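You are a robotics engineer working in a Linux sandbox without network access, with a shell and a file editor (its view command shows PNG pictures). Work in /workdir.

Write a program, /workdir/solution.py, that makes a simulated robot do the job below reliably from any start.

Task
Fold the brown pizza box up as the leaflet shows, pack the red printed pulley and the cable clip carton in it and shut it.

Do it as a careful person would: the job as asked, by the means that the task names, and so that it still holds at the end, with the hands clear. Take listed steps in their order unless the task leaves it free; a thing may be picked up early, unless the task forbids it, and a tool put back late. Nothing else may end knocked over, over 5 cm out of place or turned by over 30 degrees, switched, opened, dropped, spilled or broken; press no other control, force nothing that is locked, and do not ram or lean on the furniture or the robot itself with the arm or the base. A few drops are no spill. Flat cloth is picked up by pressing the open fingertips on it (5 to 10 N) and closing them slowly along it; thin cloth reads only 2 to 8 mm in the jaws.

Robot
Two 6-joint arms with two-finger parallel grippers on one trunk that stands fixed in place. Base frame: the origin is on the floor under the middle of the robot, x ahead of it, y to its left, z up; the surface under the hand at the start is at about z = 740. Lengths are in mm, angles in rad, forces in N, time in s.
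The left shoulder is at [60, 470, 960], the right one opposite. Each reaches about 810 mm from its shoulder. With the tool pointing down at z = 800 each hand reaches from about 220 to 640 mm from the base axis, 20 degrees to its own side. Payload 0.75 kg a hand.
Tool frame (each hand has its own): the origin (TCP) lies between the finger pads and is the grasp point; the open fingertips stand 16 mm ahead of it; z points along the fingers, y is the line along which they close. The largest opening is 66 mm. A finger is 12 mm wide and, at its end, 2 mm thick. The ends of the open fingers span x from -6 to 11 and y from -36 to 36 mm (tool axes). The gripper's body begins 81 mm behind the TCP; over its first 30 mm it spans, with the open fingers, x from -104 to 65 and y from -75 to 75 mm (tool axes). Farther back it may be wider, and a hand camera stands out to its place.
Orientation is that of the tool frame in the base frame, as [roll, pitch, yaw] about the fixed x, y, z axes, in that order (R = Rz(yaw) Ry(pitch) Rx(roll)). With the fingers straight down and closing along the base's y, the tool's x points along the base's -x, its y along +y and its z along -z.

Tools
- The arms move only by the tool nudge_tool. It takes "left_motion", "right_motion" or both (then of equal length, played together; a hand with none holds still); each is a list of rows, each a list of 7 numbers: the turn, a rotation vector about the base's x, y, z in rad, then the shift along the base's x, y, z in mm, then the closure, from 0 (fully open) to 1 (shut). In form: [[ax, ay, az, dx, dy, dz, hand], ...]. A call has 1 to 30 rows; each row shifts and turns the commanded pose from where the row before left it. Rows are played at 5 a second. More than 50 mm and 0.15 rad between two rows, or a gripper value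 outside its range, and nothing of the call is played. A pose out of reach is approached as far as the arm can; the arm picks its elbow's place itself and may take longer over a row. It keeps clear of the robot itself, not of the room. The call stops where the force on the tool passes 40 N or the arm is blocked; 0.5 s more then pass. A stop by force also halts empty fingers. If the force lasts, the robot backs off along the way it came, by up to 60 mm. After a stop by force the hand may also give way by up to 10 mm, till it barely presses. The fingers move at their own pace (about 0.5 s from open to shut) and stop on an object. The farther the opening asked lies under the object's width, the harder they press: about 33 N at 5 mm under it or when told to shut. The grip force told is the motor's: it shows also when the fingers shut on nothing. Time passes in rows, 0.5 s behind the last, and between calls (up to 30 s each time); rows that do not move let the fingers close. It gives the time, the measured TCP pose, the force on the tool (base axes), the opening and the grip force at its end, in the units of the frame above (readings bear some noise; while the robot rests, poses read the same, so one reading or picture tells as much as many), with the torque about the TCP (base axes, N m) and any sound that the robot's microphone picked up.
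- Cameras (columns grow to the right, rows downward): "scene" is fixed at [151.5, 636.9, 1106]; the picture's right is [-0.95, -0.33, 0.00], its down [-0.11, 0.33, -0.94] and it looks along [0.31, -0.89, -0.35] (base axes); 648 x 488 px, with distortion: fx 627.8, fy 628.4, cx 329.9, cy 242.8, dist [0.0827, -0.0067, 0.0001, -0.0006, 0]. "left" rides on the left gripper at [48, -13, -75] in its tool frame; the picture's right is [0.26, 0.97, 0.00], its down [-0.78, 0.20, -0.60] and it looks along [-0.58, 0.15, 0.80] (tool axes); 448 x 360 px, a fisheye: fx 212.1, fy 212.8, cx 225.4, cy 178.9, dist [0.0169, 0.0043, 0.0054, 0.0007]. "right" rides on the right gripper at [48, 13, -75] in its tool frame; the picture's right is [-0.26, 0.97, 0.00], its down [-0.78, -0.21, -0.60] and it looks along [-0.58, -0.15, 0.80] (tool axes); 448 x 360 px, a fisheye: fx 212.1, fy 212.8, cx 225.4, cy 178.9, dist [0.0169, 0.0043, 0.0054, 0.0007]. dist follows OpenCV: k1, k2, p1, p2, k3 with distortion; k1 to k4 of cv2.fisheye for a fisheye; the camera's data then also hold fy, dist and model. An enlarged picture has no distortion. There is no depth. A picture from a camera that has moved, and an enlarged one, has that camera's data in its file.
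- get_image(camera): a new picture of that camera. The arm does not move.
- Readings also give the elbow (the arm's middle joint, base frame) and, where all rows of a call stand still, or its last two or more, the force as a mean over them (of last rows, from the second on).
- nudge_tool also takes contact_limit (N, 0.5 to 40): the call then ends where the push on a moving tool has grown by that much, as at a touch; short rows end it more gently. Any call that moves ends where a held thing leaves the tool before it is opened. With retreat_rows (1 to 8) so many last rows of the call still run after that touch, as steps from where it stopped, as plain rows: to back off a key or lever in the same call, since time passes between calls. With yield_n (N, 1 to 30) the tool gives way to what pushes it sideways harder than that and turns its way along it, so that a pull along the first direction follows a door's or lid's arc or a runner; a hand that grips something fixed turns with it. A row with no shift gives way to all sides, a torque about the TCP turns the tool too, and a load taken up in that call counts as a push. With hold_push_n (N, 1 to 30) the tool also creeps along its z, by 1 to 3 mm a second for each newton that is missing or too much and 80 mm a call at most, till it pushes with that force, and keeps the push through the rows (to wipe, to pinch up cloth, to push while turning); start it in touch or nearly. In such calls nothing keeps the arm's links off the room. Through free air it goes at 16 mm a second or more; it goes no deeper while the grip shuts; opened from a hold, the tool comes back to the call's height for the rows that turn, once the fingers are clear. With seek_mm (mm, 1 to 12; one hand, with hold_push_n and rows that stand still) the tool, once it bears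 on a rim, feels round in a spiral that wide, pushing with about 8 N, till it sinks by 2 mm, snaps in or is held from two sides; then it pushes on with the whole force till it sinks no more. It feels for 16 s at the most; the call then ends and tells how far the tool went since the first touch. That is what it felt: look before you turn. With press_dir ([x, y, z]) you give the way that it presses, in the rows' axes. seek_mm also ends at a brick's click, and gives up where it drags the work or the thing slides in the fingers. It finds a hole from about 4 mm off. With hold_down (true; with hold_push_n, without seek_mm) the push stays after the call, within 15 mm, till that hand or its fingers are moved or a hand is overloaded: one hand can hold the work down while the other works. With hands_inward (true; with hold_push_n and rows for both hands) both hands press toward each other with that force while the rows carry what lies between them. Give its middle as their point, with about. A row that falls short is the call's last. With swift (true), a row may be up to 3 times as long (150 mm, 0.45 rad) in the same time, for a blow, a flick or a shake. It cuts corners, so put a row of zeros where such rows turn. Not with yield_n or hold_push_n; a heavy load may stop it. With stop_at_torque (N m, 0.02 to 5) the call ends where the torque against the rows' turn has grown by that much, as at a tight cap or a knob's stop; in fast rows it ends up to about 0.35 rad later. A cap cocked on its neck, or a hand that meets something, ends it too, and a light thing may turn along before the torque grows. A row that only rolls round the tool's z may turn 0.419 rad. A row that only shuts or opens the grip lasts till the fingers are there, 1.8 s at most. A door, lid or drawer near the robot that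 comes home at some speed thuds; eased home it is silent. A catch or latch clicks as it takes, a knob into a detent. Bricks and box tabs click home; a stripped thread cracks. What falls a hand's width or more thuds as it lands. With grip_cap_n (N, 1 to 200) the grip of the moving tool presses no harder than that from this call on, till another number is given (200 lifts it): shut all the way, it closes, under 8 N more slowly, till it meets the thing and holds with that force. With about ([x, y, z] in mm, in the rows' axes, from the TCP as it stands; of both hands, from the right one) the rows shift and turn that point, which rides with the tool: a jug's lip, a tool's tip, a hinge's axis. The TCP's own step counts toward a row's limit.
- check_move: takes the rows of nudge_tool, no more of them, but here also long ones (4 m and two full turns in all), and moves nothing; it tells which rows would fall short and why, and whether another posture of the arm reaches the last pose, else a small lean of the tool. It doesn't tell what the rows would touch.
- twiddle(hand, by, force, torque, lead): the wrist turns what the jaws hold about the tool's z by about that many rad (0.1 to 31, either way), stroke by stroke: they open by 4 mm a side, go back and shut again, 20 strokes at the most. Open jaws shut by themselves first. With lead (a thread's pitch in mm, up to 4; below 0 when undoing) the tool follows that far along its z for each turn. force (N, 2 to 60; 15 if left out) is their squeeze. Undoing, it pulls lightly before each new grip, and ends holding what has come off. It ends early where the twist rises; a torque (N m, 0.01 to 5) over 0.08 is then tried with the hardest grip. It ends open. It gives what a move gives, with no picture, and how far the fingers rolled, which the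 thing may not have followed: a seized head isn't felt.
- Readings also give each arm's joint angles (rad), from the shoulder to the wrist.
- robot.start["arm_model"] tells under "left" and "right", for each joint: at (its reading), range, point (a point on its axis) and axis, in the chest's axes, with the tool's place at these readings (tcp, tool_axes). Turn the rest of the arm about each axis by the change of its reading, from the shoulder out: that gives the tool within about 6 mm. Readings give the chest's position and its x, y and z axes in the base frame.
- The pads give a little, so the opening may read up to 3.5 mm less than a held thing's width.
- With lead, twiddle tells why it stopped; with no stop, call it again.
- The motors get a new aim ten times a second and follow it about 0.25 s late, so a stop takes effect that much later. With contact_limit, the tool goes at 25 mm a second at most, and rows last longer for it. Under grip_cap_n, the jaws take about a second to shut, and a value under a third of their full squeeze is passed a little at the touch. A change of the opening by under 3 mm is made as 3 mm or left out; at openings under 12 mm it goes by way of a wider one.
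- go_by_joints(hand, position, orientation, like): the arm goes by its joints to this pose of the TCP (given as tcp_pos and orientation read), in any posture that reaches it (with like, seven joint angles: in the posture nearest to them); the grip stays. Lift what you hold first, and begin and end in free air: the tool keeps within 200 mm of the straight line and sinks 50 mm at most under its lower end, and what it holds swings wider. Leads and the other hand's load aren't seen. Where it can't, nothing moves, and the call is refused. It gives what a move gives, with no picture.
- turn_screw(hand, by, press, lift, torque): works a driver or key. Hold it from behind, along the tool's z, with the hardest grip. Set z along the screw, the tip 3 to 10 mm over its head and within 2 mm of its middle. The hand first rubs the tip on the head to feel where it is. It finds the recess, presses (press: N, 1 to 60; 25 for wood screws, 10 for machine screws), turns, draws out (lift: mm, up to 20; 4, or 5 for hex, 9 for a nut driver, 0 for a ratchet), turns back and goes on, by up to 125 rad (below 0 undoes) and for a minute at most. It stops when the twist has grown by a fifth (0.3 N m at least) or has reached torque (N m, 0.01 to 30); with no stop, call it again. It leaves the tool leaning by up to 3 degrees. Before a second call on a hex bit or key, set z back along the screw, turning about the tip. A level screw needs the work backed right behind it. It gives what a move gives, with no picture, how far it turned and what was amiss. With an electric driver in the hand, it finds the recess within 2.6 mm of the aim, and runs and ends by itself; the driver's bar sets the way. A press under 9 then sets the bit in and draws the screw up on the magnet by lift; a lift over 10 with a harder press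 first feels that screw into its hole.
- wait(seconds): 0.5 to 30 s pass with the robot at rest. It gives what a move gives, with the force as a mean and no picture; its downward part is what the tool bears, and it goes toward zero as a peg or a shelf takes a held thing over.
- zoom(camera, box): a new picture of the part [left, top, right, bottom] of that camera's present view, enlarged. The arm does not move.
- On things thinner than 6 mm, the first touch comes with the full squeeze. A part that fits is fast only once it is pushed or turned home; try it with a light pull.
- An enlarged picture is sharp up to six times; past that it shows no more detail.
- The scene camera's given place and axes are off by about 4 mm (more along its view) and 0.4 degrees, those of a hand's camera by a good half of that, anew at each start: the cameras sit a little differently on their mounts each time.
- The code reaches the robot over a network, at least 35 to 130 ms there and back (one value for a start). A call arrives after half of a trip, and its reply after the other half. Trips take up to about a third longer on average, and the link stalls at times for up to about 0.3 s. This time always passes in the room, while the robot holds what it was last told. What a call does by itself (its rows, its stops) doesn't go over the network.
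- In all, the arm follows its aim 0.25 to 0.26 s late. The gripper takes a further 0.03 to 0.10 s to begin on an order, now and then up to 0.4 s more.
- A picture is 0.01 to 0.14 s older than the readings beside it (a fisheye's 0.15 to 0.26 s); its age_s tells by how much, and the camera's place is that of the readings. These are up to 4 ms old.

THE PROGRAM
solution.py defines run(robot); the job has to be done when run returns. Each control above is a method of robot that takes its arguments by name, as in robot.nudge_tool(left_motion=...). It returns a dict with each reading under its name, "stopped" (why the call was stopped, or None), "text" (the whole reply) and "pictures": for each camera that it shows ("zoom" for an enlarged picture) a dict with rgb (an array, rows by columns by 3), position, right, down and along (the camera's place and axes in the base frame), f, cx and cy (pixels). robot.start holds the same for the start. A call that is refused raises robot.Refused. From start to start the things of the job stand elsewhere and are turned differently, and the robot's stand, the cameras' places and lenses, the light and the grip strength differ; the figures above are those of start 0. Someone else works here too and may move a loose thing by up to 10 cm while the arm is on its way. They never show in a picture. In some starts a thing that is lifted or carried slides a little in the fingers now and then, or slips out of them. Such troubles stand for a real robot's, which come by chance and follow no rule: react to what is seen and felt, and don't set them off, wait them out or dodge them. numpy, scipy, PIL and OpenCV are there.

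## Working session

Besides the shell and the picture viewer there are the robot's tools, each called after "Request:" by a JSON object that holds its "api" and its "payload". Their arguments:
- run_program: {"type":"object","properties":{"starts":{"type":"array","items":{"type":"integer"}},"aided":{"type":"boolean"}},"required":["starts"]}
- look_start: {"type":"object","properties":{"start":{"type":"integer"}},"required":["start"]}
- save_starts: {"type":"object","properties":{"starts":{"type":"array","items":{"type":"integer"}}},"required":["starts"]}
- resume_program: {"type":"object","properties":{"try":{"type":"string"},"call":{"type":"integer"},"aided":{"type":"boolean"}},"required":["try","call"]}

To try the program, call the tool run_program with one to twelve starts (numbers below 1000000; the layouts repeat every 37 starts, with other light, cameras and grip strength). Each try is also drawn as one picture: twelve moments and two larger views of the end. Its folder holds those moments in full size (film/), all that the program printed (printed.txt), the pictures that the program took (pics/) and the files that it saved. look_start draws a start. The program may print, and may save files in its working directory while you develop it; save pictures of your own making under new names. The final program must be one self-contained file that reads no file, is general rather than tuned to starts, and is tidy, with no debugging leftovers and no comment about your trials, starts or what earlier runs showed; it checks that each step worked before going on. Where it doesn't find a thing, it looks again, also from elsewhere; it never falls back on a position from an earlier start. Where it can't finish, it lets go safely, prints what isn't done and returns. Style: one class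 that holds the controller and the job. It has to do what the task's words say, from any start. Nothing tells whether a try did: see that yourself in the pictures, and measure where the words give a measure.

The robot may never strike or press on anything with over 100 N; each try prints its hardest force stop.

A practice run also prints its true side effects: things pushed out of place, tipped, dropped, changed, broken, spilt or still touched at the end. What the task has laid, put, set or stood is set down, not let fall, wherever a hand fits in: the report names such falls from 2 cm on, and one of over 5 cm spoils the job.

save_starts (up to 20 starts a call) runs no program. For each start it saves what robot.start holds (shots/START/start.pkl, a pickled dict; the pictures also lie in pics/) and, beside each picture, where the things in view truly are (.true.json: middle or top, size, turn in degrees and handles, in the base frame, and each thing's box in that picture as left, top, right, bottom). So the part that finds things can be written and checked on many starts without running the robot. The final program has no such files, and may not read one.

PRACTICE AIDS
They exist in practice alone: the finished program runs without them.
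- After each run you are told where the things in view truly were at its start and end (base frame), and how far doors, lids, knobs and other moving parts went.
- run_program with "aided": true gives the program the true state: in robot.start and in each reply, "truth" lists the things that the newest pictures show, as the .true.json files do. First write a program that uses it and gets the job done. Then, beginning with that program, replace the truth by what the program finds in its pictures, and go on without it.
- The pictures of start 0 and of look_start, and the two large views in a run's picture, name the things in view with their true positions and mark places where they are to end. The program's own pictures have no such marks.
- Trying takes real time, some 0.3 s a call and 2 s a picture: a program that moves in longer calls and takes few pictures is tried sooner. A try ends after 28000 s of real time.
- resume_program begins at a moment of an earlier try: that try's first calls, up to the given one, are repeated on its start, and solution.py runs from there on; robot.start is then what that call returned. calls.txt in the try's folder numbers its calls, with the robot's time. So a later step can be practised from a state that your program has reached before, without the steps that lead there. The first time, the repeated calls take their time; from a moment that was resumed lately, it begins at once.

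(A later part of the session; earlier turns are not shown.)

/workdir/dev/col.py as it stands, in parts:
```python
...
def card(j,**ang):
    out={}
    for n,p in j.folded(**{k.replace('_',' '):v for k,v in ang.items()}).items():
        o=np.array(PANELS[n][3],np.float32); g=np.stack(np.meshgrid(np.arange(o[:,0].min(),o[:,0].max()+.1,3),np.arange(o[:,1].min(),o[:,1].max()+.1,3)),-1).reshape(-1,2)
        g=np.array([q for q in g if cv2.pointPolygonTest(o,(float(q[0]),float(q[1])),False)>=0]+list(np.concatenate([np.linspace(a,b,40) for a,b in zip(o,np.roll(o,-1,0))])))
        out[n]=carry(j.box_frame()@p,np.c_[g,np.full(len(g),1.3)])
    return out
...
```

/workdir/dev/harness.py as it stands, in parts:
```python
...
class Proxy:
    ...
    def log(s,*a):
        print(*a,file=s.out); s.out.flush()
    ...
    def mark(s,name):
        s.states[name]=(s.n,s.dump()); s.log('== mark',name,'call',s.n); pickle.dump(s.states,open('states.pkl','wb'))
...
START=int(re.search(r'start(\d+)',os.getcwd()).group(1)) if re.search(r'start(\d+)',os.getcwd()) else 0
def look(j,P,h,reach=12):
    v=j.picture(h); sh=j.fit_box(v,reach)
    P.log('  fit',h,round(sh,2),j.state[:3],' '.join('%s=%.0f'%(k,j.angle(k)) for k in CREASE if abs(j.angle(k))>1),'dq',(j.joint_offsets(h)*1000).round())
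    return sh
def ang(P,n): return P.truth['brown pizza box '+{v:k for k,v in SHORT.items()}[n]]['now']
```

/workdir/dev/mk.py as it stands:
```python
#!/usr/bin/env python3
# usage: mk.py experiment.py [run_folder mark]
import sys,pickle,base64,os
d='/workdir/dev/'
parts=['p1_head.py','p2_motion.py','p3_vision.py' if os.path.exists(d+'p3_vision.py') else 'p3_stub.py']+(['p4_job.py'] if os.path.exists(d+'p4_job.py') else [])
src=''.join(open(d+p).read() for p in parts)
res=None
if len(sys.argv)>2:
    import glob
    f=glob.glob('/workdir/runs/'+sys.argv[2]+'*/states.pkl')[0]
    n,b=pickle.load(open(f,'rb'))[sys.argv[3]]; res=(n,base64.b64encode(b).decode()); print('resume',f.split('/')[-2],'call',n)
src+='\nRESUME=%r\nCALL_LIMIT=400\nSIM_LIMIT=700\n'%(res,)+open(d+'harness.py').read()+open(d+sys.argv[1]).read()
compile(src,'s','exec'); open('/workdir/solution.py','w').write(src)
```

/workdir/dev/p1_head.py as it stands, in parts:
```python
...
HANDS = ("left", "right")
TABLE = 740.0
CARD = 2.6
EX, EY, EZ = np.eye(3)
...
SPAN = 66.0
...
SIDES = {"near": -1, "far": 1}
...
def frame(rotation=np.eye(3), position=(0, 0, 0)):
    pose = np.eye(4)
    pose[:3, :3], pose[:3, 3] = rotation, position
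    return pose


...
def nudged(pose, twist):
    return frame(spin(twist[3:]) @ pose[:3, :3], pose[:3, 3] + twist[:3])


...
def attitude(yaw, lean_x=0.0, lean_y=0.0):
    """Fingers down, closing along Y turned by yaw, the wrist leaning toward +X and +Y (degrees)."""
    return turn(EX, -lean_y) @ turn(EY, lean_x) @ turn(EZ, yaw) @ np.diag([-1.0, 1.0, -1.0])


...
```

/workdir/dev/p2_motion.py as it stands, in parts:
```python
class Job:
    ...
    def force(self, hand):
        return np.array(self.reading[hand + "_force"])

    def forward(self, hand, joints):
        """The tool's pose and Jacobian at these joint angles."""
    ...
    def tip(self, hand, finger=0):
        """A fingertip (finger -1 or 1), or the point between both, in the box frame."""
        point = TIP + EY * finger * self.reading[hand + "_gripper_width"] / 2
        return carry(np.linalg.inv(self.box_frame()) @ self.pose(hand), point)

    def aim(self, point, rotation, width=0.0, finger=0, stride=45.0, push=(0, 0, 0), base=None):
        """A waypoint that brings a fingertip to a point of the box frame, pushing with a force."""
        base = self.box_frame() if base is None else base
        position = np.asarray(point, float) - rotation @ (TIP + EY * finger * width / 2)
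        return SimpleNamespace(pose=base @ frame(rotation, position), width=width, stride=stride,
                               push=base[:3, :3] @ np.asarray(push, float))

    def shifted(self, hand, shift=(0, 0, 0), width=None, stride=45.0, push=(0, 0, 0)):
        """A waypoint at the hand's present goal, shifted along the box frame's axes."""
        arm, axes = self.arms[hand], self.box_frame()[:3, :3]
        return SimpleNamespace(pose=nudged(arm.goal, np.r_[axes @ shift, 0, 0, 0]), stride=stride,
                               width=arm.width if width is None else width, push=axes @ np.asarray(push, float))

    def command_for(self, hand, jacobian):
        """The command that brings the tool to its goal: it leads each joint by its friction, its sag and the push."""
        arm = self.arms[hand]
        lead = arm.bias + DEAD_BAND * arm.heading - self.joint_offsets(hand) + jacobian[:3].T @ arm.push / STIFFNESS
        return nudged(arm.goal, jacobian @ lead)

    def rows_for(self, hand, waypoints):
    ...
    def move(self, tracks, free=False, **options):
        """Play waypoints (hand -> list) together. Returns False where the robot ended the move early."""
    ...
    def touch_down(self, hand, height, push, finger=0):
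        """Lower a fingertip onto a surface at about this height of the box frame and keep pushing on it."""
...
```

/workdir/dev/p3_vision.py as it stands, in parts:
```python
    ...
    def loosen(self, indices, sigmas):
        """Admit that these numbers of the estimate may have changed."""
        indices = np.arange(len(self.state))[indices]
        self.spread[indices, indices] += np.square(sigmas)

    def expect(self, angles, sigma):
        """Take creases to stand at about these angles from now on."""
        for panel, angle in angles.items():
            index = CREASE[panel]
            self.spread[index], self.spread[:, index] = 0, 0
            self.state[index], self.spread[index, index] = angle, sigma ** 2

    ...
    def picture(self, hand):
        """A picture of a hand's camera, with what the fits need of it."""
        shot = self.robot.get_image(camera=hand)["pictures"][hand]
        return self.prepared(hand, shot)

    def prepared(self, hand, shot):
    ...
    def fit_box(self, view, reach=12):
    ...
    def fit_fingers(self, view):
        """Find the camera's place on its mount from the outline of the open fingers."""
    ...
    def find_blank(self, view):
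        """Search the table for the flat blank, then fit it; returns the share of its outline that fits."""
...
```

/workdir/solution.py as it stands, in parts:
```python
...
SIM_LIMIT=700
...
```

View /workdir/start0/pics/000_scene.png

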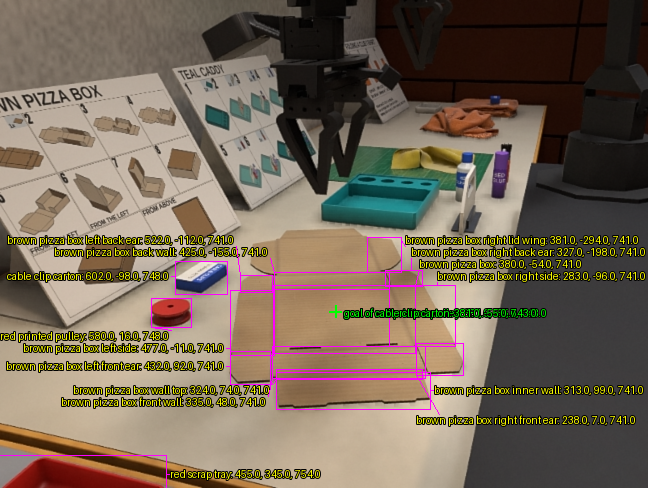

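```bash
cd /workdir; W=220 ./lgs 021 16 | grep -v pic | head -60
```

```text
/workdir/runs/021_start113
z0 2.2102914199878896
#14 21s L tip[-100.4 96.7 44.1] lag[0.9 15.6 -5.3] F[-11.1 19.2 12.3] w66 box[416 74 741] 0 nS=1.5 nFE=39.6
#15 23s L tip[-99.3 81.8 55.2] lag[2 17.1 -1.8] F[-12.8 20.6 25] w66 box[419 72 741] 1 nS=1.1 nFE=55.3
#16 25s L tip[-100.5 100.5 33.6] lag[0.7 6.9 -3.1] F[-2.6 7 6.4] w66 box[419 72 741] 1 nS=0.7 nFE=27.1
#17 27s L tip[-100.4 37.9 67.5] lag[0.3 -8.1 8.9] F[-2.8 0.8 17.2] w66 box[421 71 741] 2 nFE=97.8
#18 28s L tip[-99.5 80.6 55.5] lag[1.4 0.1 6.1] F[-3.2 5 10.4] w66 box[421 71 741] 2 nS=1.2 nFE=53.5
#19 30s L tip[-98.6 68.7 62.1] lag[2.4 39.7 8.2] F[-0.9 -0.1 3.6] w66 box[421 71 741] 2 nS=1.1 nFE=66.4 !! stopped in row 5 (left hand): the force on the tool passed its limit at 42 N (the readings are from after the sto
#20 32s L tip[-98.1 62.3 63.9] lag[2.9 -1.6 6.9] F[-3.6 3.9 17.1] w66 box[425 68 742] 3 nFE=69.3
#21 34s L tip[-98.1 30.7 46.8] lag[3.1 1.9 -7.1] F[-2.9 3.9 0.4] w66 box[427 66 741] 4 nFE=102.7
#22 35s L tip[-99.6 63.7 50.3] lag[1.6 -0.6 -6.7] F[3.8 -4.1 -1.5] w66 box[427 66 741] 4 nFE=63.9
#23 37s L tip[-98.6 32.1 46.9] lag[2.6 3.2 -7] F[-2.5 4.2 2.8] w66 box[427 66 741] 4 nFE=101.2
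#24 53s L tip[-98.7 29.8 46.7] lag[2.4 0.9 -7.2] F[-1.5 2.1 0.9] w66 R tip[15.2 -13 4.5] lag[9.2 -3.6 1.9] F[1 -0.5 1.1] w0 box[427 66 741] 4 nFE=103.4
#25 54s L tip[-98.4 64.4 49.9] lag[2.8 0.2 -7.1] F[3.5 -3.6 -1.6] w66 box[427 66 741] 4 nFE=62.9
#26 57s L tip[-98.7 12.7 33.2] lag[2.5 1.7 -7.1] F[-2.8 5.1 1.6] w66 box[427 66 741] 4 nFE=137.2
#27 58s L tip[-101.2 42.5 49.5] lag[0.1 0.6 -8.5] F[2 -3.3 -1.9] w66 box[426 66 741] 4 nFE=84.7
#28 79s L tip[-101.1 43.4 51.6] lag[0.1 1.7 -6.4] F[1.5 -1.4 -1.6] w66 R tip[14.7 -12.5 4.3] lag[8.6 -3 1.7] F[0.3 -0.3 1.9] w0 box[426 66 741] 4 nFE=83.8
/workdir/runs/021_start2
#8 11s R tip[5.8 -8.2 2.4] lag[0.8 -0.1 -0.1] F[-10.3 -13.2 29] w0 box[416 74 741] 0 
 fit left 1.0 [414.2 70.4 0.4] dq [9 -0 -6 8 -3 -39.]
#10 12s L tip[-120.4 20 10.6] lag[-2.2 2.2 -1.5] F[-1.7 3.1 2.2] w35 box[416 75 741] 0 
#11 13s L tip[-118.4 19 5.9] lag[-0.2 1.2 1.8] F[-5.6 10.8 15.6] w35 box[416 75 741] 0 
#12 14s L tip[-118.5 19.1 5.9] lag[-0.1 0.1 -0] F[-0.5 -1 1.6] w35 box[416 75 741] 0 
z0 1.8165669535062072
== mark a call 12
#13 15s L tip[-110.2 19.1 6.5] lag[3.6 1.2 0.6] F[-18.2 6.9 9.9] w38 R tip[6 -8.4 2.3] lag[1.4 0.8 -0.2] F[2 -10.4 29.6] w0 box[417 75 741] 0 
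#14 17s L tip[-107 26.5 8.7] lag[7 8.2 2.9] F[-12 0.4 -3.6] w38 box[420 77 741] -1 nS=1.4
[-125.5 28.3 4.7] [7.6 -6.9 2.6]
#15 19s L tip[-105.1 26.3 17.3] lag[9.1 7.9 11.4] F[-14.9 2.2 -5.6] w38 box[420 77 741] -1 nS=10.9
[-123.8 28.3 13.4] [7.8 -6.8 2.6]
#16 20s L tip[-63.5 38 38.7] lag[50.2 19.7 32.7] F[-1.1 0.1 -4.3] w35 box[420 77 741] -1 nS=1.7
[-80.6 38.9 34.6] [7.7 -6.7 2.7]
/workdir/runs/021_start39
== mark b call 18
#19 22s L tip[-78 16.3 53.3] lag[4.3 -3.5 9.3] F[-2.9 4.3 1.2] w35 box[418 76 741] 0 nS=31.3
#20 23s L tip[-83 19.2 42.3] lag[-0.4 -0.6 -1.5] F[-0.8 -0 1.5] w35 box[418 76 741] 0 nS=31.3
[-100.1 19.2 38.7] [5.2 -5.9 3.5]
#21 25s L tip[-61.7 23.3 47.9] lag[2.7 3.3 -0.1] F[-2.3 4.4 2.5] w35 box[418 76 741] 0 nS=31.3
#22 25s L tip[-62.6 19.5 49.5] lag[1.7 -0.5 1.5] F[-2.8 3.6 1.4] w35 box[418 76 741] 0 nS=31.3
[-79.7 19.4 45.8] [5.2 -5.9 3.5]
#23 26s L tip[-52.2 20.8 45.1] lag[1.1 0.8 -1.4] F[-2.5 3.5 0.5] w35 box[418 76 741] 0 nS=31.3
#24 27s L tip[-53.4 18.5 46.5] lag[-0.1 -1.5 0] F[0.2 1.2 -2.1] w35 box[418 76 741] 0 nS=31.3
[-70.6 18.4 42.9] [5.2 -5.8 3.5]
#25 28s L tip[-43.9 21.9 44.6] lag[2.3 1.9 0.7] F[-2.1 4.4 0.7] w35 box[418 76 741] 0 nS=31.3
#26 29s L tip[-45.3 18 44.4] lag[1 -2 0.5] F[-2.5 3.9 0.4] w35 box[418 76 741] 0 nS=31.3
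[-62.4 18 40.8] [5.1 -5.8 3.5]
#27 30s L tip[-137.8 -5.9 43.8] lag[-41.5 -25.7 -5] F[2.5 -5.7 -2.5] w35 R tip[5.4 -6.3 3.4] lag[1.6 2.7 0.7] F[3.7 2.6 25.9] w0 box[418 76 741] 0 nS=31.2
#28 33s L tip[-138 -5.4 43.8] lag[-41.7 -25.2 -5] F[2.6 -5.7 -1.9] w35 R tip[5.3 -6.3 3.4] lag[1.5 2.7 0.7] F[3.7 2.7 25.8] w0 box[418 76 741] 0 nS=31.2
/workdir/runs/021_start76
 fit right 1.0 [417.2 68.4 -0.2] dq [-1 2 0 -46 30 41.]
#7 9s L tip[-120.3 21.4 19.5] lag[0.3 1.3 0.8] F[-1.3 3.5 1.4] w35 R tip[5.6 -8.1 13.1] lag[0.4 -0.2 -0.9] F[-1.6 -0.8 2.3] w0 box[416 74 741] 0 
#8 10s R tip[5.6 -8.1 3.1] lag[0.5 -0.2 0.5] F[-7.9 -9.4 28.5] w0 box[416 74 741] 0 
 fit left 0.95 [418 70 -0.5] dq [6 3 -12 6 -5 -52.]
#10 11s L tip[-117.9 20.8 14.6] lag[0.8 0.8 0] F[-0.1 -0.9 1.5] w35 box[416 74 741] 0 
#11 12s L tip[-118.5 22.5 7.7] lag[0.2 2.4 1] F[-3 6.1 13.4] w35 box[416 74 741] 0 
z0 1.1592900723683641
== mark a call 11
#12 14s L tip[-113.7 21.1 8.2] lag[0.6 1 0.4] F[-16.9 6.9 11.1] w37 R tip[5.1 -9 3.1] lag[0.7 0.6 0.5] F[-0.1 -10.9 30.1] w0 box[416 74 741] 0 
#13 15s L tip[-113 23.2 12.4] lag[1.4 2.9 4.7] F[-7.6 -5.4 -4.8] w37 box[417 75 741] 0 nS=5.0
[-129.9 23 5.6] [5.8 -8.3 3]
```

```bash
cd /workdir/dev; cat > e7.py <<'EOF'
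CALL_LIMIT=110; SIM_LIMIT=200
def experiment(j,P):
    V=START//37%4
    for h in HANDS: j.fit_fingers(j.prepared(h,j.reading['pictures'][h]))
    W=frame(position=(0,0,TABLE))
    j.move({'left':[j.aim((380,170,230),attitude(-90,0,5),66,base=W)],'right':[j.aim((380,-250,230),attitude(90,0,-5),66,base=W)]},free=True)
    j.find_blank(j.picture('left')); look(j,P,'right',28)
    H=attitude(-90,0,-40); w=35; Y=20
    j.move({'right':[j.aim((-5,-20,70),H,66)],'left':[j.aim((-137,Y+10,70),attitude(-90,-5,0),66,-1)]},free=True)
    look(j,P,'left'); look(j,P,'right')
    j.move({'right':[j.aim((-5,Y-10,14),H)]},free=True)
    j.touch_down('right',CARD,22)
    T=[[(0,0,14,2,4),(0,0,22,2,4),(6,0,14,2,4),(6,0,22,2,4),(12,0,22,2,4),(0,0,22,5,4)],
       [(0,18,14,2,4),(0,18,22,2,4),(6,18,14,2,4),(6,18,22,2,4),(12,18,22,2,4),(0,18,22,5,4)],
       [(3,0,18,2,10),(3,18,18,2,10),(3,0,18,1,4),(3,18,18,1,4),(3,0,10,2,4),(3,18,26,2,4)]][V]
    for al,ly,N,stride,pr in T:
        L=attitude(-90-(8 if ly else 0),-al,ly)
        j.move({'left':[j.aim((-137,Y,12),L,w,-1)]},free=True)
        j.loosen(slice(0,3),[2,2,.7]); j.fit_box(j.picture('left'))
        j.move({'left':[j.aim((-135,Y,8),L,w,-1)]},free=True)
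        z0=j.touch_down('left',0,pr,-1)
        def at(x,z,push=(0,0,0),s=8): return j.aim((x,Y,z),L,w,-1,stride=s,push=push)
        j.move({'left':[at(-130.5,z0,(N*k,0,-pr)) for k in (.2,.4,.7,1)],'right':[j.shifted('right',push=(-N*k*.6,0,-22)) for k in (0,.3,.7,1)]})
        t0=j.tip('left',-1); out=[]
        for k,a in enumerate((10,21)):
            a=np.radians(a)
            j.move({'left':([at(-130.5,z0,(N,0,-1)),at(-130.5,z0,(N,0,1))] if not k else [])+[at(-81.5-49*np.cos(a),z0+49*np.sin(a),(N,0,np.degrees(a)*.42-N*np.sin(a)),stride)]})
            t=j.tip('left',-1)-t0; out.append('%s th=%.1f slip=%.1f F%s'%(t,ang(P,'nS'),t[2]-49*np.sin(np.radians(ang(P,'nS'))),j.force('left')))
        P.log('RES',(al,ly,N,stride,pr),*out)
        j.move({'left':[j.shifted('left',(0,0,0),push=(N*.5,0,0)),j.shifted('left',(0,0,8)),j.shifted('left',(-15,0,10))],'right':[j.shifted('right',push=(-x,0,-22)) for x in (N*.3,0)]})
EOF
./mk.py e7.py
```

```text
(no output)
```

Request:
{"api": "run_program", "payload": {"starts": [2,39,76], "aided": true}}

```text
start 2: the program ran to its end; ended at 79 s after 62 calls; force stops 5, the hardest at 44 N; side effects: order box is still touched; picture: runs/022_start2/film.png
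truly, at the start (base frame, mm): brown pizza box middle [416.0, 74.0, 741.0], turned -180.0 degrees; red printed pulley middle [619.0, -61.0, 748.0], turned 167.0 degrees; brown pizza box inside top [416.0, 72.0, 743.0], turned -180.0 degrees; cable clip carton middle [584.0, 223.0, 748.0], turned 111.0 degrees; purple bed glue middle [287.0, -635.0, 787.0], turned -90.0 degrees; bed cleaner bottle middle [350.0, -590.0, 789.0], turned -90.0 degrees; red oil bottle middle [287.0, -700.0, 784.0], turned -90.0 degrees; orange dusting brush middle [287.0, -765.0, 782.0], turned -90.0 degrees; brown pizza box inner wall middle [415.0, 240.0, 741.0], turned to 0.0 degrees (shut 90.0, open 0.0); brown pizza box wall top middle [415.0, 213.0, 741.0], turned to -0.0 degrees (shut 90.0, open 0.0); brown pizza box front wall middle [415.0, 185.0, 741.0], turned to -0.0 degrees (shut 90.0, open 0.0); red scrap tray middle [505.0, 395.0, 754.0], turned -90.0 degrees; brown pizza box left front ear middle [521.0, 187.0, 741.0], turned to -0.0 degrees (shut 90.0, open 0.0); brown pizza box right front ear middle [309.0, 186.0, 741.0], turned to -0.0 degrees (shut 90.0, open 0.0); teal caddy middle [495.0, -491.0, 757.0], turned -90.0 degrees; white carrying handle middle [325.0, -445.0, 790.0], turned 0.0 degrees
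truly, at the end (base frame, mm): brown pizza box middle [458.0, 95.0, 741.0], turned 175.0 degrees; red printed pulley middle [619.0, -61.0, 748.0], turned 167.0 degrees; brown pizza box inside top [458.0, 93.0, 743.0], turned 175.0 degrees; cable clip carton middle [610.0, 234.0, 748.0], turned 120.0 degrees; brown pizza box right side middle [353.0, 105.0, 742.0], turned to 0.1 degrees (shut 90.0, open 0.0); brown pizza box right front ear middle [364.0, 217.0, 742.0], turned to 0.2 degrees (shut 90.0, open 0.0); brown pizza box front wall middle [469.0, 206.0, 742.0], turned to 0.4 degrees (shut 90.0, open 0.0); brown pizza box back wall middle [448.0, -16.0, 741.0], turned to 0.0 degrees (shut 90.0, open 0.0); brown pizza box right back ear middle [343.0, -5.0, 742.0], turned to 0.5 degrees (shut 90.0, open 0.0); brown pizza box wall top middle [472.0, 233.0, 742.0], turned to -0.0 degrees (shut 90.0, open 0.0); brown pizza box left side middle [564.0, 85.0, 742.0], turned to 0.3 degrees (shut 90.0, open 0.0); brown pizza box inner wall middle [474.0, 261.0, 742.0], turned to -0.0 degrees (shut 90.0, open 0.0); brown pizza box left back ear middle [554.0, -25.0, 742.0], turned to 0.5 degrees (shut 90.0, open 0.0); brown pizza box left front ear middle [575.0, 197.0, 742.0], turned to 0.7 degrees (shut 90.0, open 0.0); brown pizza box lid middle [438.0, -122.0, 741.0], turned to -0.0 degrees (shut 90.0, open 0.0); brown pizza box right lid wing middle [342.0, -116.0, 742.0], turned to 0.0 degrees (shut 90.0, open 0.0)
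truly, parts that move: brown pizza box inner wall turns from 90 (shut) to 0 (open) degrees: 0 at the start, -0.1 to 0 on the way, -0 at the end; brown pizza box wall top turns from 90 (shut) to 0 (open) degrees: -0 at the start, -0.1 to -0 on the way, -0 at the end; brown pizza box front wall turns from 90 (shut) to 0 (open) degrees: -0 at the start, -0 to 0.5 on the way, 0.4 at the end; brown pizza box left front ear turns from 90 (shut) to 0 (open) degrees: -0 at the start, -0 to 0.7 on the way, 0.7 at the end; brown pizza box right front ear turns from 90 (shut) to 0 (open) degrees: -0 at the start, -0 to 0.2 on the way, 0.2 at the end; brown pizza box lid flap turns from 90 (shut) to 0 (open) degrees: 0 at the start, 0 to 0 on the way, 0 at the end; brown pizza box lid turns from 90 (shut) to 0 (open) degrees: 0 at the start, -0.2 to 0 on the way, -0 at the end; brown pizza box right side turns from 90 (shut) to 0 (open) degrees: 0 at the start, 0 to 13.4 on the way, 0.1 at the end

start 39: the program ran to its end; ended at 73 s after 63 calls; force stops 0; side effects: order box is still touched; picture: runs/022_start39/film.png
truly, at the start (base frame, mm): brown pizza box middle [416.0, 74.0, 741.0], turned -180.0 degrees; red printed pulley middle [619.0, -61.0, 748.0], turned 167.0 degrees; brown pizza box inside top [416.0, 72.0, 743.0], turned -180.0 degrees; cable clip carton middle [584.0, 223.0, 748.0], turned 111.0 degrees; brown pizza box wall top middle [415.0, 213.0, 741.0], turned to -0.0 degrees (shut 90.0, open 0.0); brown pizza box inner wall middle [415.0, 240.0, 741.0], turned to 0.0 degrees (shut 90.0, open 0.0); brown pizza box front wall middle [415.0, 185.0, 741.0], turned to -0.0 degrees (shut 90.0, open 0.0); purple bed glue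 middle [287.0, -635.0, 787.0], turned -90.0 degrees; bed cleaner bottle middle [350.0, -590.0, 789.0], turned -90.0 degrees; brown pizza box right front ear middle [309.0, 185.0, 741.0], turned to -0.0 degrees (shut 90.0, open 0.0); red oil bottle middle [287.0, -700.0, 784.0], turned -90.0 degrees; orange dusting brush middle [287.0, -765.0, 782.0], turned -90.0 degrees; brown pizza box left front ear middle [521.0, 187.0, 741.0], turned to -0.0 degrees (shut 90.0, open 0.0); brown pizza box right side middle [310.0, 73.0, 741.0], turned to 0.0 degrees (shut 90.0, open 0.0); brown pizza box left side middle [522.0, 74.0, 741.0], turned to 0.0 degrees (shut 90.0, open 0.0); red scrap tray middle [505.0, 395.0, 754.0], turned -90.0 degrees
truly, at the end (base frame, mm): brown pizza box middle [426.0, 82.0, 741.0], turned 179.0 degrees; red printed pulley middle [619.0, -61.0, 748.0], turned 167.0 degrees; brown pizza box inside top [426.0, 80.0, 743.0], turned 179.0 degrees; cable clip carton middle [584.0, 223.0, 748.0], turned 111.0 degrees; brown pizza box right side middle [320.0, 83.0, 741.0], turned to 0.1 degrees (shut 90.0, open 0.0); brown pizza box right front ear middle [321.0, 195.0, 742.0], turned to 0.5 degrees (shut 90.0, open 0.0); brown pizza box back wall middle [424.0, -30.0, 741.0], turned to 0.1 degrees (shut 90.0, open 0.0); brown pizza box front wall middle [427.0, 193.0, 742.0], turned to 0.4 degrees (shut 90.0, open 0.0); brown pizza box left side middle [532.0, 80.0, 742.0], turned to 0.2 degrees (shut 90.0, open 0.0); brown pizza box right back ear middle [318.0, -28.0, 742.0], turned to 0.7 degrees (shut 90.0, open 0.0); brown pizza box wall top middle [428.0, 221.0, 742.0], turned to -0.1 degrees (shut 90.0, open 0.0); brown pizza box left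 back ear middle [530.0, -31.0, 742.0], turned to 0.6 degrees (shut 90.0, open 0.0); brown pizza box left front ear middle [533.0, 192.0, 742.0], turned to 0.2 degrees (shut 90.0, open 0.0); brown pizza box inner wall middle [428.0, 248.0, 742.0], turned to -0.1 degrees (shut 90.0, open 0.0); brown pizza box lid middle [423.0, -136.0, 742.0], turned to -0.1 degrees (shut 90.0, open 0.0); brown pizza box right lid wing middle [326.0, -138.0, 742.0], turned to 0.0 degrees (shut 90.0, open 0.0)
truly, parts that move: brown pizza box wall top turns from 90 (shut) to 0 (open) degrees: -0 at the start, -0.1 to -0 on the way, -0.1 at the end; brown pizza box inner wall turns from 90 (shut) to 0 (open) degrees: 0 at the start, -0.1 to 0 on the way, -0.1 at the end; brown pizza box front wall turns from 90 (shut) to 0 (open) degrees: -0 at the start, -0 to 0.4 on the way, 0.4 at the end; brown pizza box right front ear turns from 90 (shut) to 0 (open) degrees: -0 at the start, -0 to 0.5 on the way, 0.5 at the end; brown pizza box left front ear turns from 90 (shut) to 0 (open) degrees: -0 at the start, -0 to 0.2 on the way, 0.2 at the end; brown pizza box right side turns from 90 (shut) to 0 (open) degrees: 0 at the start, 0 to 9.5 on the way, 0.1 at the end; brown pizza box left side turns from 90 (shut) to 0 (open) degrees: 0 at the start, 0 to 0.2 on the way, 0.2 at the end; brown pizza box lid flap turns from 90 (shut) to 0 (open) degrees: 0 at the start, 0 to 0 on the way, 0 at the end

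start 76: the program ran to its end; ended at 4 s after 3 calls; force stops 0; side effects: none; picture: runs/022_start76/film.png
truly, at the start (base frame, mm): brown pizza box middle [416.0, 74.0, 741.0], turned -180.0 degrees; red printed pulley middle [619.0, -61.0, 748.0], turned 167.0 degrees; brown pizza box inside top [416.0, 72.0, 743.0], turned -180.0 degrees; cable clip carton middle [584.0, 223.0, 748.0], turned 111.0 degrees; brown pizza box right lid wing middle [321.0, -147.0, 741.0], turned to 0.0 degrees (shut 90.0, open 0.0); clogged drive shaft middle [505.0, 770.0, 779.0], turned -90.0 degrees; brown pizza box lid middle [417.0, -143.0, 741.0], turned to 0.0 degrees (shut 90.0, open 0.0); brown pizza box right back ear middle [311.0, -38.0, 741.0], turned to 0.0 degrees (shut 90.0, open 0.0); big white gear middle [490.0, 600.0, 808.0], turned -90.0 degrees; brown pizza box back wall middle [417.0, -37.0, 741.0], turned to -0.0 degrees (shut 90.0, open 0.0); green bearing cover middle [490.0, 600.0, 791.0], turned -90.0 degrees; orange shaft holder middle [505.0, 770.0, 747.0], turned -90.0 degrees; brown pizza box lid flap middle [418.0, -245.0, 741.0], turned to 0.0 degrees (shut 90.0, open 0.0); black thumb nut middle [490.0, 538.0, 804.0], turned -90.0 degrees; brown pizza box left lid wing middle [513.0, -146.0, 741.0], turned to 0.0 degrees (shut 90.0, open 0.0); brown pizza box right side middle [310.0, 73.0, 741.0], turned to 0.0 degrees (shut 90.0, open 0.0)
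truly, at the end (base frame, mm): brown pizza box middle [416.0, 74.0, 741.0], turned -180.0 degrees; red printed pulley middle [619.0, -61.0, 748.0], turned 167.0 degrees; brown pizza box inside top [416.0, 72.0, 743.0], turned -180.0 degrees; cable clip carton middle [584.0, 223.0, 748.0], turned 111.0 degrees; brown pizza box front wall middle [415.0, 185.0, 741.0], turned to -0.0 degrees (shut 90.0, open 0.0); brown pizza box lid flap middle [418.0, -245.0, 741.0], turned to 0.0 degrees (shut 90.0, open 0.0); brown pizza box wall top middle [415.0, 213.0, 741.0], turned to -0.0 degrees (shut 90.0, open 0.0); brown pizza box right front ear middle [309.0, 186.0, 741.0], turned to -0.0 degrees (shut 90.0, open 0.0); brown pizza box inner wall middle [415.0, 240.0, 741.0], turned to 0.0 degrees (shut 90.0, open 0.0); brown pizza box right side middle [310.0, 73.0, 741.0], turned to 0.0 degrees (shut 90.0, open 0.0); brown pizza box lid middle [417.0, -143.0, 741.0], turned to 0.0 degrees (shut 90.0, open 0.0); brown pizza box right lid wing middle [321.0, -147.0, 741.0], turned to 0.0 degrees (shut 90.0, open 0.0); brown pizza box left front ear middle [521.0, 187.0, 741.0], turned to -0.0 degrees (shut 90.0, open 0.0); white carrying handle middle [325.0, -445.0, 790.0], turned 0.0 degrees; brown pizza box left side middle [522.0, 75.0, 741.0], turned to 0.0 degrees (shut 90.0, open 0.0); brown pizza box left lid wing middle [513.0, -146.0, 741.0], turned to 0.0 degrees (shut 90.0, open 0.0)
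truly, parts that move: brown pizza box right lid wing turns from 90 (shut) to 0 (open) degrees: 0 at the start, 0 to 0 on the way, 0 at the end; brown pizza box lid turns from 90 (shut) to 0 (open) degrees: 0 at the start, 0 to 0 on the way, 0 at the end; brown pizza box right back ear turns from 90 (shut) to 0 (open) degrees: 0 at the start, 0 to 0 on the way, 0 at the end; brown pizza box back wall turns from 90 (shut) to 0 (open) degrees: -0 at the start, -0 to -0 on the way, -0 at the end; brown pizza box lid flap turns from 90 (shut) to 0 (open) degrees: 0 at the start, 0 to 0 on the way, 0 at the end; brown pizza box left lid wing turns from 90 (shut) to 0 (open) degrees: 0 at the start, 0 to 0 on the way, 0 at the end; brown pizza box right side turns from 90 (shut) to 0 (open) degrees: 0 at the start, 0 to 0 on the way, 0 at the end; brown pizza box front wall turns from 90 (shut) to 0 (open) degrees: -0 at the start, -0 to -0 on the way, -0 at the end
EXC Trouble("the right hand can't reach [402. -55. 873.]")
```

```bash
cd /workdir; ./lgs 022 200 | grep -E "RES|runs|Error|Troub|!!|^[0-9]"
```

```text
/workdir/runs/022_start2
#15 19s L tip[-90.2 30.9 5.1] lag[22.8 11 0.1] F[-3.7 1 4.7] w35 R tip[-7.4 12.6 6.1] lag[-0.3 1.6 0.3] F[0.8 -12.6 32] w0 box[418 76 741] 0 !! left hand out of reach, approached as far as the arm can: row 4 (row 4: the arm would meet the other arm; short by 1
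#16 20s L tip[-88 31.5 5.2] lag[24.2 11.6 -8.3] F[-3.7 4 2.6] w35 box[418 76 741] 0 !! left hand out of reach, approached as far as the arm can: row 1 (row 1: the arm would meet the other arm; short by 14.0 mm and 0.035 rad)
#17 21s L tip[-87.6 31.5 5.2] lag[22.1 11.6 -17.3] F[-3.2 4.1 2.5] w35 box[418 76 741] 0 !! left hand out of reach, approached as far as the arm can: row 1 (row 1: the arm would meet the other arm; short by 15.0 mm and 0.035 rad)
RES (0, 0, 14, 2, 4) [2.1 0.6 0.1] th=0.0 slip=0.1 F[-3.7 4 2.6] [2.6 0.6 0.1] th=0.0 slip=0.1 F[-3.2 4.1 2.5]
#18 22s L tip[-77.7 30.1 7.7] lag[24.6 -1.2 -7.4] F[1.2 -1.5 -0.3] w35 R tip[-7.5 16.6 6.5] lag[-0 3.9 0.3] F[-2.5 -9.4 23] w3 box[418 78 741] 0 !! stopped in row 3 (right hand): the force on the tool passed its limit at 44 N (the readings are from after the s
#24 27s L tip[-48.1 46.1 15.7] lag[64.4 26.4 10.3] F[-2.1 2.4 -0.3] w35 R tip[-4.2 17.4 6.3] lag[-0.2 0.5 -0.4] F[-1.4 -15.4 30.8] w0 box[418 78 741] 0 !! right hand out of reach, approached as far as the arm can: row 5 (row 5: the arm would meet the other arm
#25 29s L tip[-46.7 46 15] lag[64.9 26.3 1.1] F[2.6 -2.8 0.4] w35 box[418 79 741] 0 !! left hand out of reach, approached as far as the arm can: row 8 (row 8: the arm would meet the other arm; short by 3.0 mm and 0.0 rad)
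RES (0, 0, 22, 2, 4) [1.4 -0.1 -0.9] th=0.0 slip=-0.9 F[2.6 -2.8 0.4] [-1.4 3.8 11.1] th=0.0 slip=11.1 F[-0.4 -0.2 -3.1]
#28 39s L tip[-58 46.9 29.8] lag[66.3 27 -3.1] F[-0.2 3.6 1.9] w35 R tip[-4.5 19 7.4] lag[-0.2 1.7 1.1] F[-2.3 -2.7 5.3] w0 box[417 81 741] 0 !! stopped in row 3 (right hand): the force on the tool passed its limit at 40 N (the readings are from after the stop
#33 44s L tip[-107.8 23 3.3] lag[5.3 2.9 0.3] F[-15.9 3.5 6.2] w38 R tip[-5.1 17.9 6] lag[1.7 2.4 -1.5] F[0.1 -11.6 24.9] w0 box[419 83 741] 0 !! right hand out of reach, approached as far as the arm can: row 5 (row 5: the arm would meet the other arm; short b
#34 45s L tip[-107.7 23 3.3] lag[4.6 2.9 -8.3] F[-17.1 4.1 7.5] w38 box[419 83 741] 0 !! left hand out of reach, approached as far as the arm can: row 1 (row 1: the arm would meet the other arm; short by 36.0 mm and 0.07 rad)
#35 47s L tip[-105.2 18.1 13.6] lag[4.5 -1.8 -6.9] F[-1.2 -1.1 0.8] w35 box[427 84 742] -1 nS=0.6 fFE=0.5 fBE=0.5 FW=0.5 !! stopped in row 7 (right hand): the force on the tool passed its limit at 40 N (the readings are from after the stop); the commanded pose
RES (6, 0, 14, 2, 4) [0.1 -0 -0] th=0.0 slip=-0.0 F[-17.1 4.2 7.5] [4.2 -4.9 10.5] th=0.6 slip=10.0 F[-1.2 -1.1 0.8]
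#42 53s L tip[-110.7 23.6 3.4] lag[2.5 3.4 0] F[-0.8 1 4.7] w36 R tip[-10.8 16.2 7.3] lag[4.4 1.7 1.1] F[-1.4 -0.4 2.9] w0 box[428 86 741] -1 fFE=0.5 fBE=0.5 FW=0.5 !! stopped in row 4 (left hand): the arm was blocked (hand on something outside); the commanded
RES (6, 0, 22, 2, 4) [56.6 14.7 19.4] th=1.3 slip=18.3 F[-0.6 -1 -3.6] [59.7 15.1 28.4] th=1.3 slip=27.3 F[0.4 -0.2 -3]
#50 63s L tip[-85.2 35.6 3.7] lag[28.1 15.3 0.7] F[-8.2 5.9 1.8] w36 R tip[-14.4 16.9 6.4] lag[1.1 2.5 -1.1] F[3.9 -9.6 25.4] w0 box[459 83 741] -6 nBE=0.5 fBE=0.5 !! right hand out of reach, approached as far as the arm can: row 3 (row 3: the arm would meet t
RES (12, 0, 22, 2, 4) [1.2 -0.2 3.4] th=4.2 slip=-0.2 F[-16 -0.5 -5.4] [2.3 -0.5 11.1] th=13.4 slip=-0.2 F[-17.1 2.2 -5.2]
#53 68s L tip[-81.4 33.1 20.8] lag[43.7 12.8 -9.8] F[-1.9 3.9 0.4] w35 R tip[-15.2 22.3 7.4] lag[-0.7 5.4 1] F[-1 -0.1 5] w0 box[458 90 741] -5 fFE=0.5 nBE=0.5 fBE=0.5 !! stopped in row 3 (right hand): the force on the tool passed its limit at 42 N (the readin
#59 74s L tip[-54.5 51.6 6] lag[58.1 31.7 3.9] F[-2.3 1.8 0] w35 R tip[-14.9 23.6 6.4] lag[0.3 1.2 -1.2] F[-0.6 -13.8 28.5] w0 box[459 90 741] -5 fFE=0.5 nBE=0.5 fBE=0.5 !! right hand out of reach, approached as far as the arm can: row 5 (row 5: the arm would 
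RES (0, 0, 22, 5, 4) [1.5 -8 12.7] th=0.1 slip=12.6 F[0 -0.2 -3.2] [6.6 -8.1 22.6] th=0.1 slip=22.5 F[-0.2 -0.9 -3]
#62 79s L tip[-60.7 37.6 32.6] lag[63.6 17.9 3] F[-1.2 3.6 1.8] w35 R tip[-15.4 27.5 7.8] lag[-0.4 3.8 1.3] F[2.1 3.2 1.3] w0 box[458 95 741] -5 fFE=0.7 nBE=0.5 fBE=0.5 !! stopped in row 3 (right hand): the force on the tool passed its limit at 40 N (the readi
/workdir/runs/022_start39
RES (0, 18, 14, 2, 4) [36.7 15 12.2] th=0.0 slip=12.2 F[1.2 -1.1 -4] [40.8 11.1 26] th=0.0 slip=26.0 F[2.3 -2.2 -2.8]
RES (0, 18, 22, 2, 4) [0.2 -5.3 6.6] th=0.0 slip=6.6 F[1.3 -2.3 -2.9] [-0.2 -4.1 12.8] th=0.1 slip=12.8 F[-1.6 0.4 -3.5]
RES (6, 18, 14, 2, 4) [2 -2.6 6.3] th=0.0 slip=6.3 F[1.5 -1.8 -4.3] [0.2 -1.9 15.4] th=0.0 slip=15.4 F[0.5 0 -3.6]
RES (6, 18, 22, 2, 4) [0.7 0.3 1.6] th=2.2 slip=-0.3 F[-19.6 0.9 -5.1] [58.9 22 22.7] th=0.0 slip=22.7 F[0.6 -0.1 -4]
RES (12, 18, 22, 2, 4) [-0.1 -0.3 0.8] th=1.1 slip=-0.1 F[-21.6 1.9 -4.2] [0.7 -0.1 7.9] th=9.5 slip=-0.2 F[-23.9 2.3 -4.8]
RES (0, 18, 22, 5, 4) [2.1 -1.6 7.3] th=0.1 slip=7.2 F[0 0.2 -3.1] [3.5 -1.3 15.7] th=0.1 slip=15.6 F[-0.3 0.6 -3.8]
/workdir/runs/022_start76
 raise Trouble(f"the {hand} hand can't reach {pose[:3, 3].round()}")
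<run_path>.Trouble: the right hand can't reach [402 -55 873.]
06:00:24
```

```bash
cd /workdir/dev
python3 - <<'EOF'
s=open('p2_motion.py').read()
s=s.replace('''        return nudged(arm.goal, jacobian @ lead)
''','''        return self.forward(hand, arm.joints + lead)[0] @ np.linalg.inv(self.forward(hand, arm.joints)[0]) @ arm.goal
''')
open('p2_motion.py','w').write(s)
EOF
cat > p4_job.py <<'EOF'

    # ------------------------------------------------------------------ folding

    def hook(self, side, level=20):
        """Catch a flat side wall's edge with a fingertip and bend it up, while the other hand holds the floor down."""
        sign, width, shove = SIDES[side], 35, 21
        rotation, brace = attitude(-90 + 8 * sign, 12 * sign, 18), attitude(-90, 0, -40)

        def at(out, z, inward=0.0, up=0.0, stride=45.0):
            return self.aim((sign * out, level, z), rotation, width, sign, stride, (-sign * inward, 0, up))

        def hold(against):
            return self.shifted("right", push=(sign * against, 0, -22))

        self.move({"left": [at(137, 60), at(137, 14)],
                   "right": [self.aim((-20 * sign, level - 10, z), brace) for z in (60, 14)]}, free=True)
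        self.touch_down("right", CARD, 22)
        self.loosen(slice(0, 3), [2, 2, 0.7])
        self.fit_box(self.picture("left"))
        self.move({"left": [at(135, 8)]}, free=True)
        ground = self.touch_down("left", 0, 4, sign)
        shares = (0.2, 0.4, 0.7, 1)
        self.move({"left": [at(130.5, ground, shove * share, -4) for share in shares],
                   "right": [hold(0.7 * shove * (share - 0.2)) for share in shares]})
        start, lift = self.tip("left", sign), 0.0
        for height in (8, 16, 24, 31, 36, 38):
            out = 81.5 + np.sqrt(49 ** 2 - height ** 2)
            self.move({"left": [at(out, ground + height + lift, shove, 0, 2.5)]})
            moved = self.tip("left", sign) - start
            lift = np.clip(lift + 0.7 * (height - moved[2]), -6, 12)
            if np.hypot(49 + sign * moved[0], moved[2]) < 38:
                break
        for out in (100, 88, 78):
            self.move({"left": [at(out, ground + 38 + lift, shove - 2, 0, 4)]})
            lift = np.clip(lift + 0.7 * (38 + start[2] - self.tip("left", sign)[2]), -6, 12)
        self.move({"left": [at(100, 38, 10), at(112, 36, 4), at(125, 36), at(130, 70)],
                   "right": [hold(6), hold(0), hold(0), self.shifted("right"), self.shifted("right", (0, 0, 60))]})

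    def fork(self, side, level=30):
        """Take a raised side wall between the fingers, deep down, and bend it well over."""
        sign, panel = SIDES[side], side + " wall"
        first = np.radians(min(self.angle(panel), 85))
        depth = min(49 * np.sin(first) - 3, 42)
        last = np.arcsin(min(1, depth / 30))

        def at(relative, lean, slack, rise=0.0, stride=45.0):
            rotation, angle = attitude(-90, -sign * lean, 0), relative + np.radians(lean)
            edge = np.array([sign * (81.5 + 49 * np.cos(angle)), level, CARD / 2 + 49 * np.sin(angle) + rise])
            width = depth / np.tan(relative) + CARD / np.sin(relative) - 0.085 * depth
            outer = edge + rotation @ (0, sign * (CARD / 2 - 0.085 * depth), depth)
            return self.aim(outer - rotation @ EY * sign * width / 2, rotation, np.clip(width + slack, 0, SPAN), 0, stride)

        self.move({"left": [at(first, 0, 18, 70), at(first, 0, 18, 12)]}, free=True)
        self.move({"left": [at(first, 0, 12, 1, 6)]}, free=True)
        self.move({"left": [at(first, 0, 0)] + [at(angle, 0, -3, 1) for angle in np.linspace(first, last, 6)]})
        for leans in ((8, 16, 24), (30, 36, 42), (45, 48)):
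            self.move({"left": [at(last, lean, -5) for lean in leans]})
        self.move({"left": [at(last, 0, -5), at(last, 0, 30), at(last, 0, 30, 70)]})
EOF
cat > e8.py <<'EOF'
CALL_LIMIT=110; SIM_LIMIT=200
def opening(j,P):
    for h in HANDS: j.fit_fingers(j.prepared(h,j.reading['pictures'][h]))
    W=frame(position=(0,0,TABLE))
    j.move({'left':[j.aim((380,170,230),attitude(-90,0,5),66,base=W)],'right':[j.aim((380,-150,230),attitude(0,0,-15),66,base=W)]},free=True)
    j.find_blank(j.picture('left')); look(j,P,'right',28)
def cheat(j,P,n=('nS','fS')):
    names={'nS':'near wall','fS':'far wall'}
    j.expect({names[k]:ang(P,k) for k in n},2)
def experiment(j,P):
    opening(j,P)
    j.move({'right':[j.aim((5,-20,70),attitude(-90,0,-40),66)],'left':[j.aim((-137,30,70),attitude(-90,-12,18),66,-1)]},free=True)
    look(j,P,'left'); look(j,P,'right')
    P.mark('a')
    j.hook('near')
    j.move({'right':[j.aim((0,-200,150),attitude(-90,0,-30),66)],'left':[j.aim((-30,30,120),attitude(-90,0,5),66)]},free=True)
    for k in range(2):
        v=j.picture('left'); cheat(j,P,['nS']); j.loosen(slice(0,3),[8,8,3]); look(j,P,'left',20)
        P.mark('f%d'%k)
        if ang(P,'nS')<12: return
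        j.fork('near')
        j.move({'left':[j.aim((-30,30,120),attitude(-90,0,5),66)]},free=True)
    j.picture('left')
EOF
./mk.py e8.py
```

```text
(no output)
```

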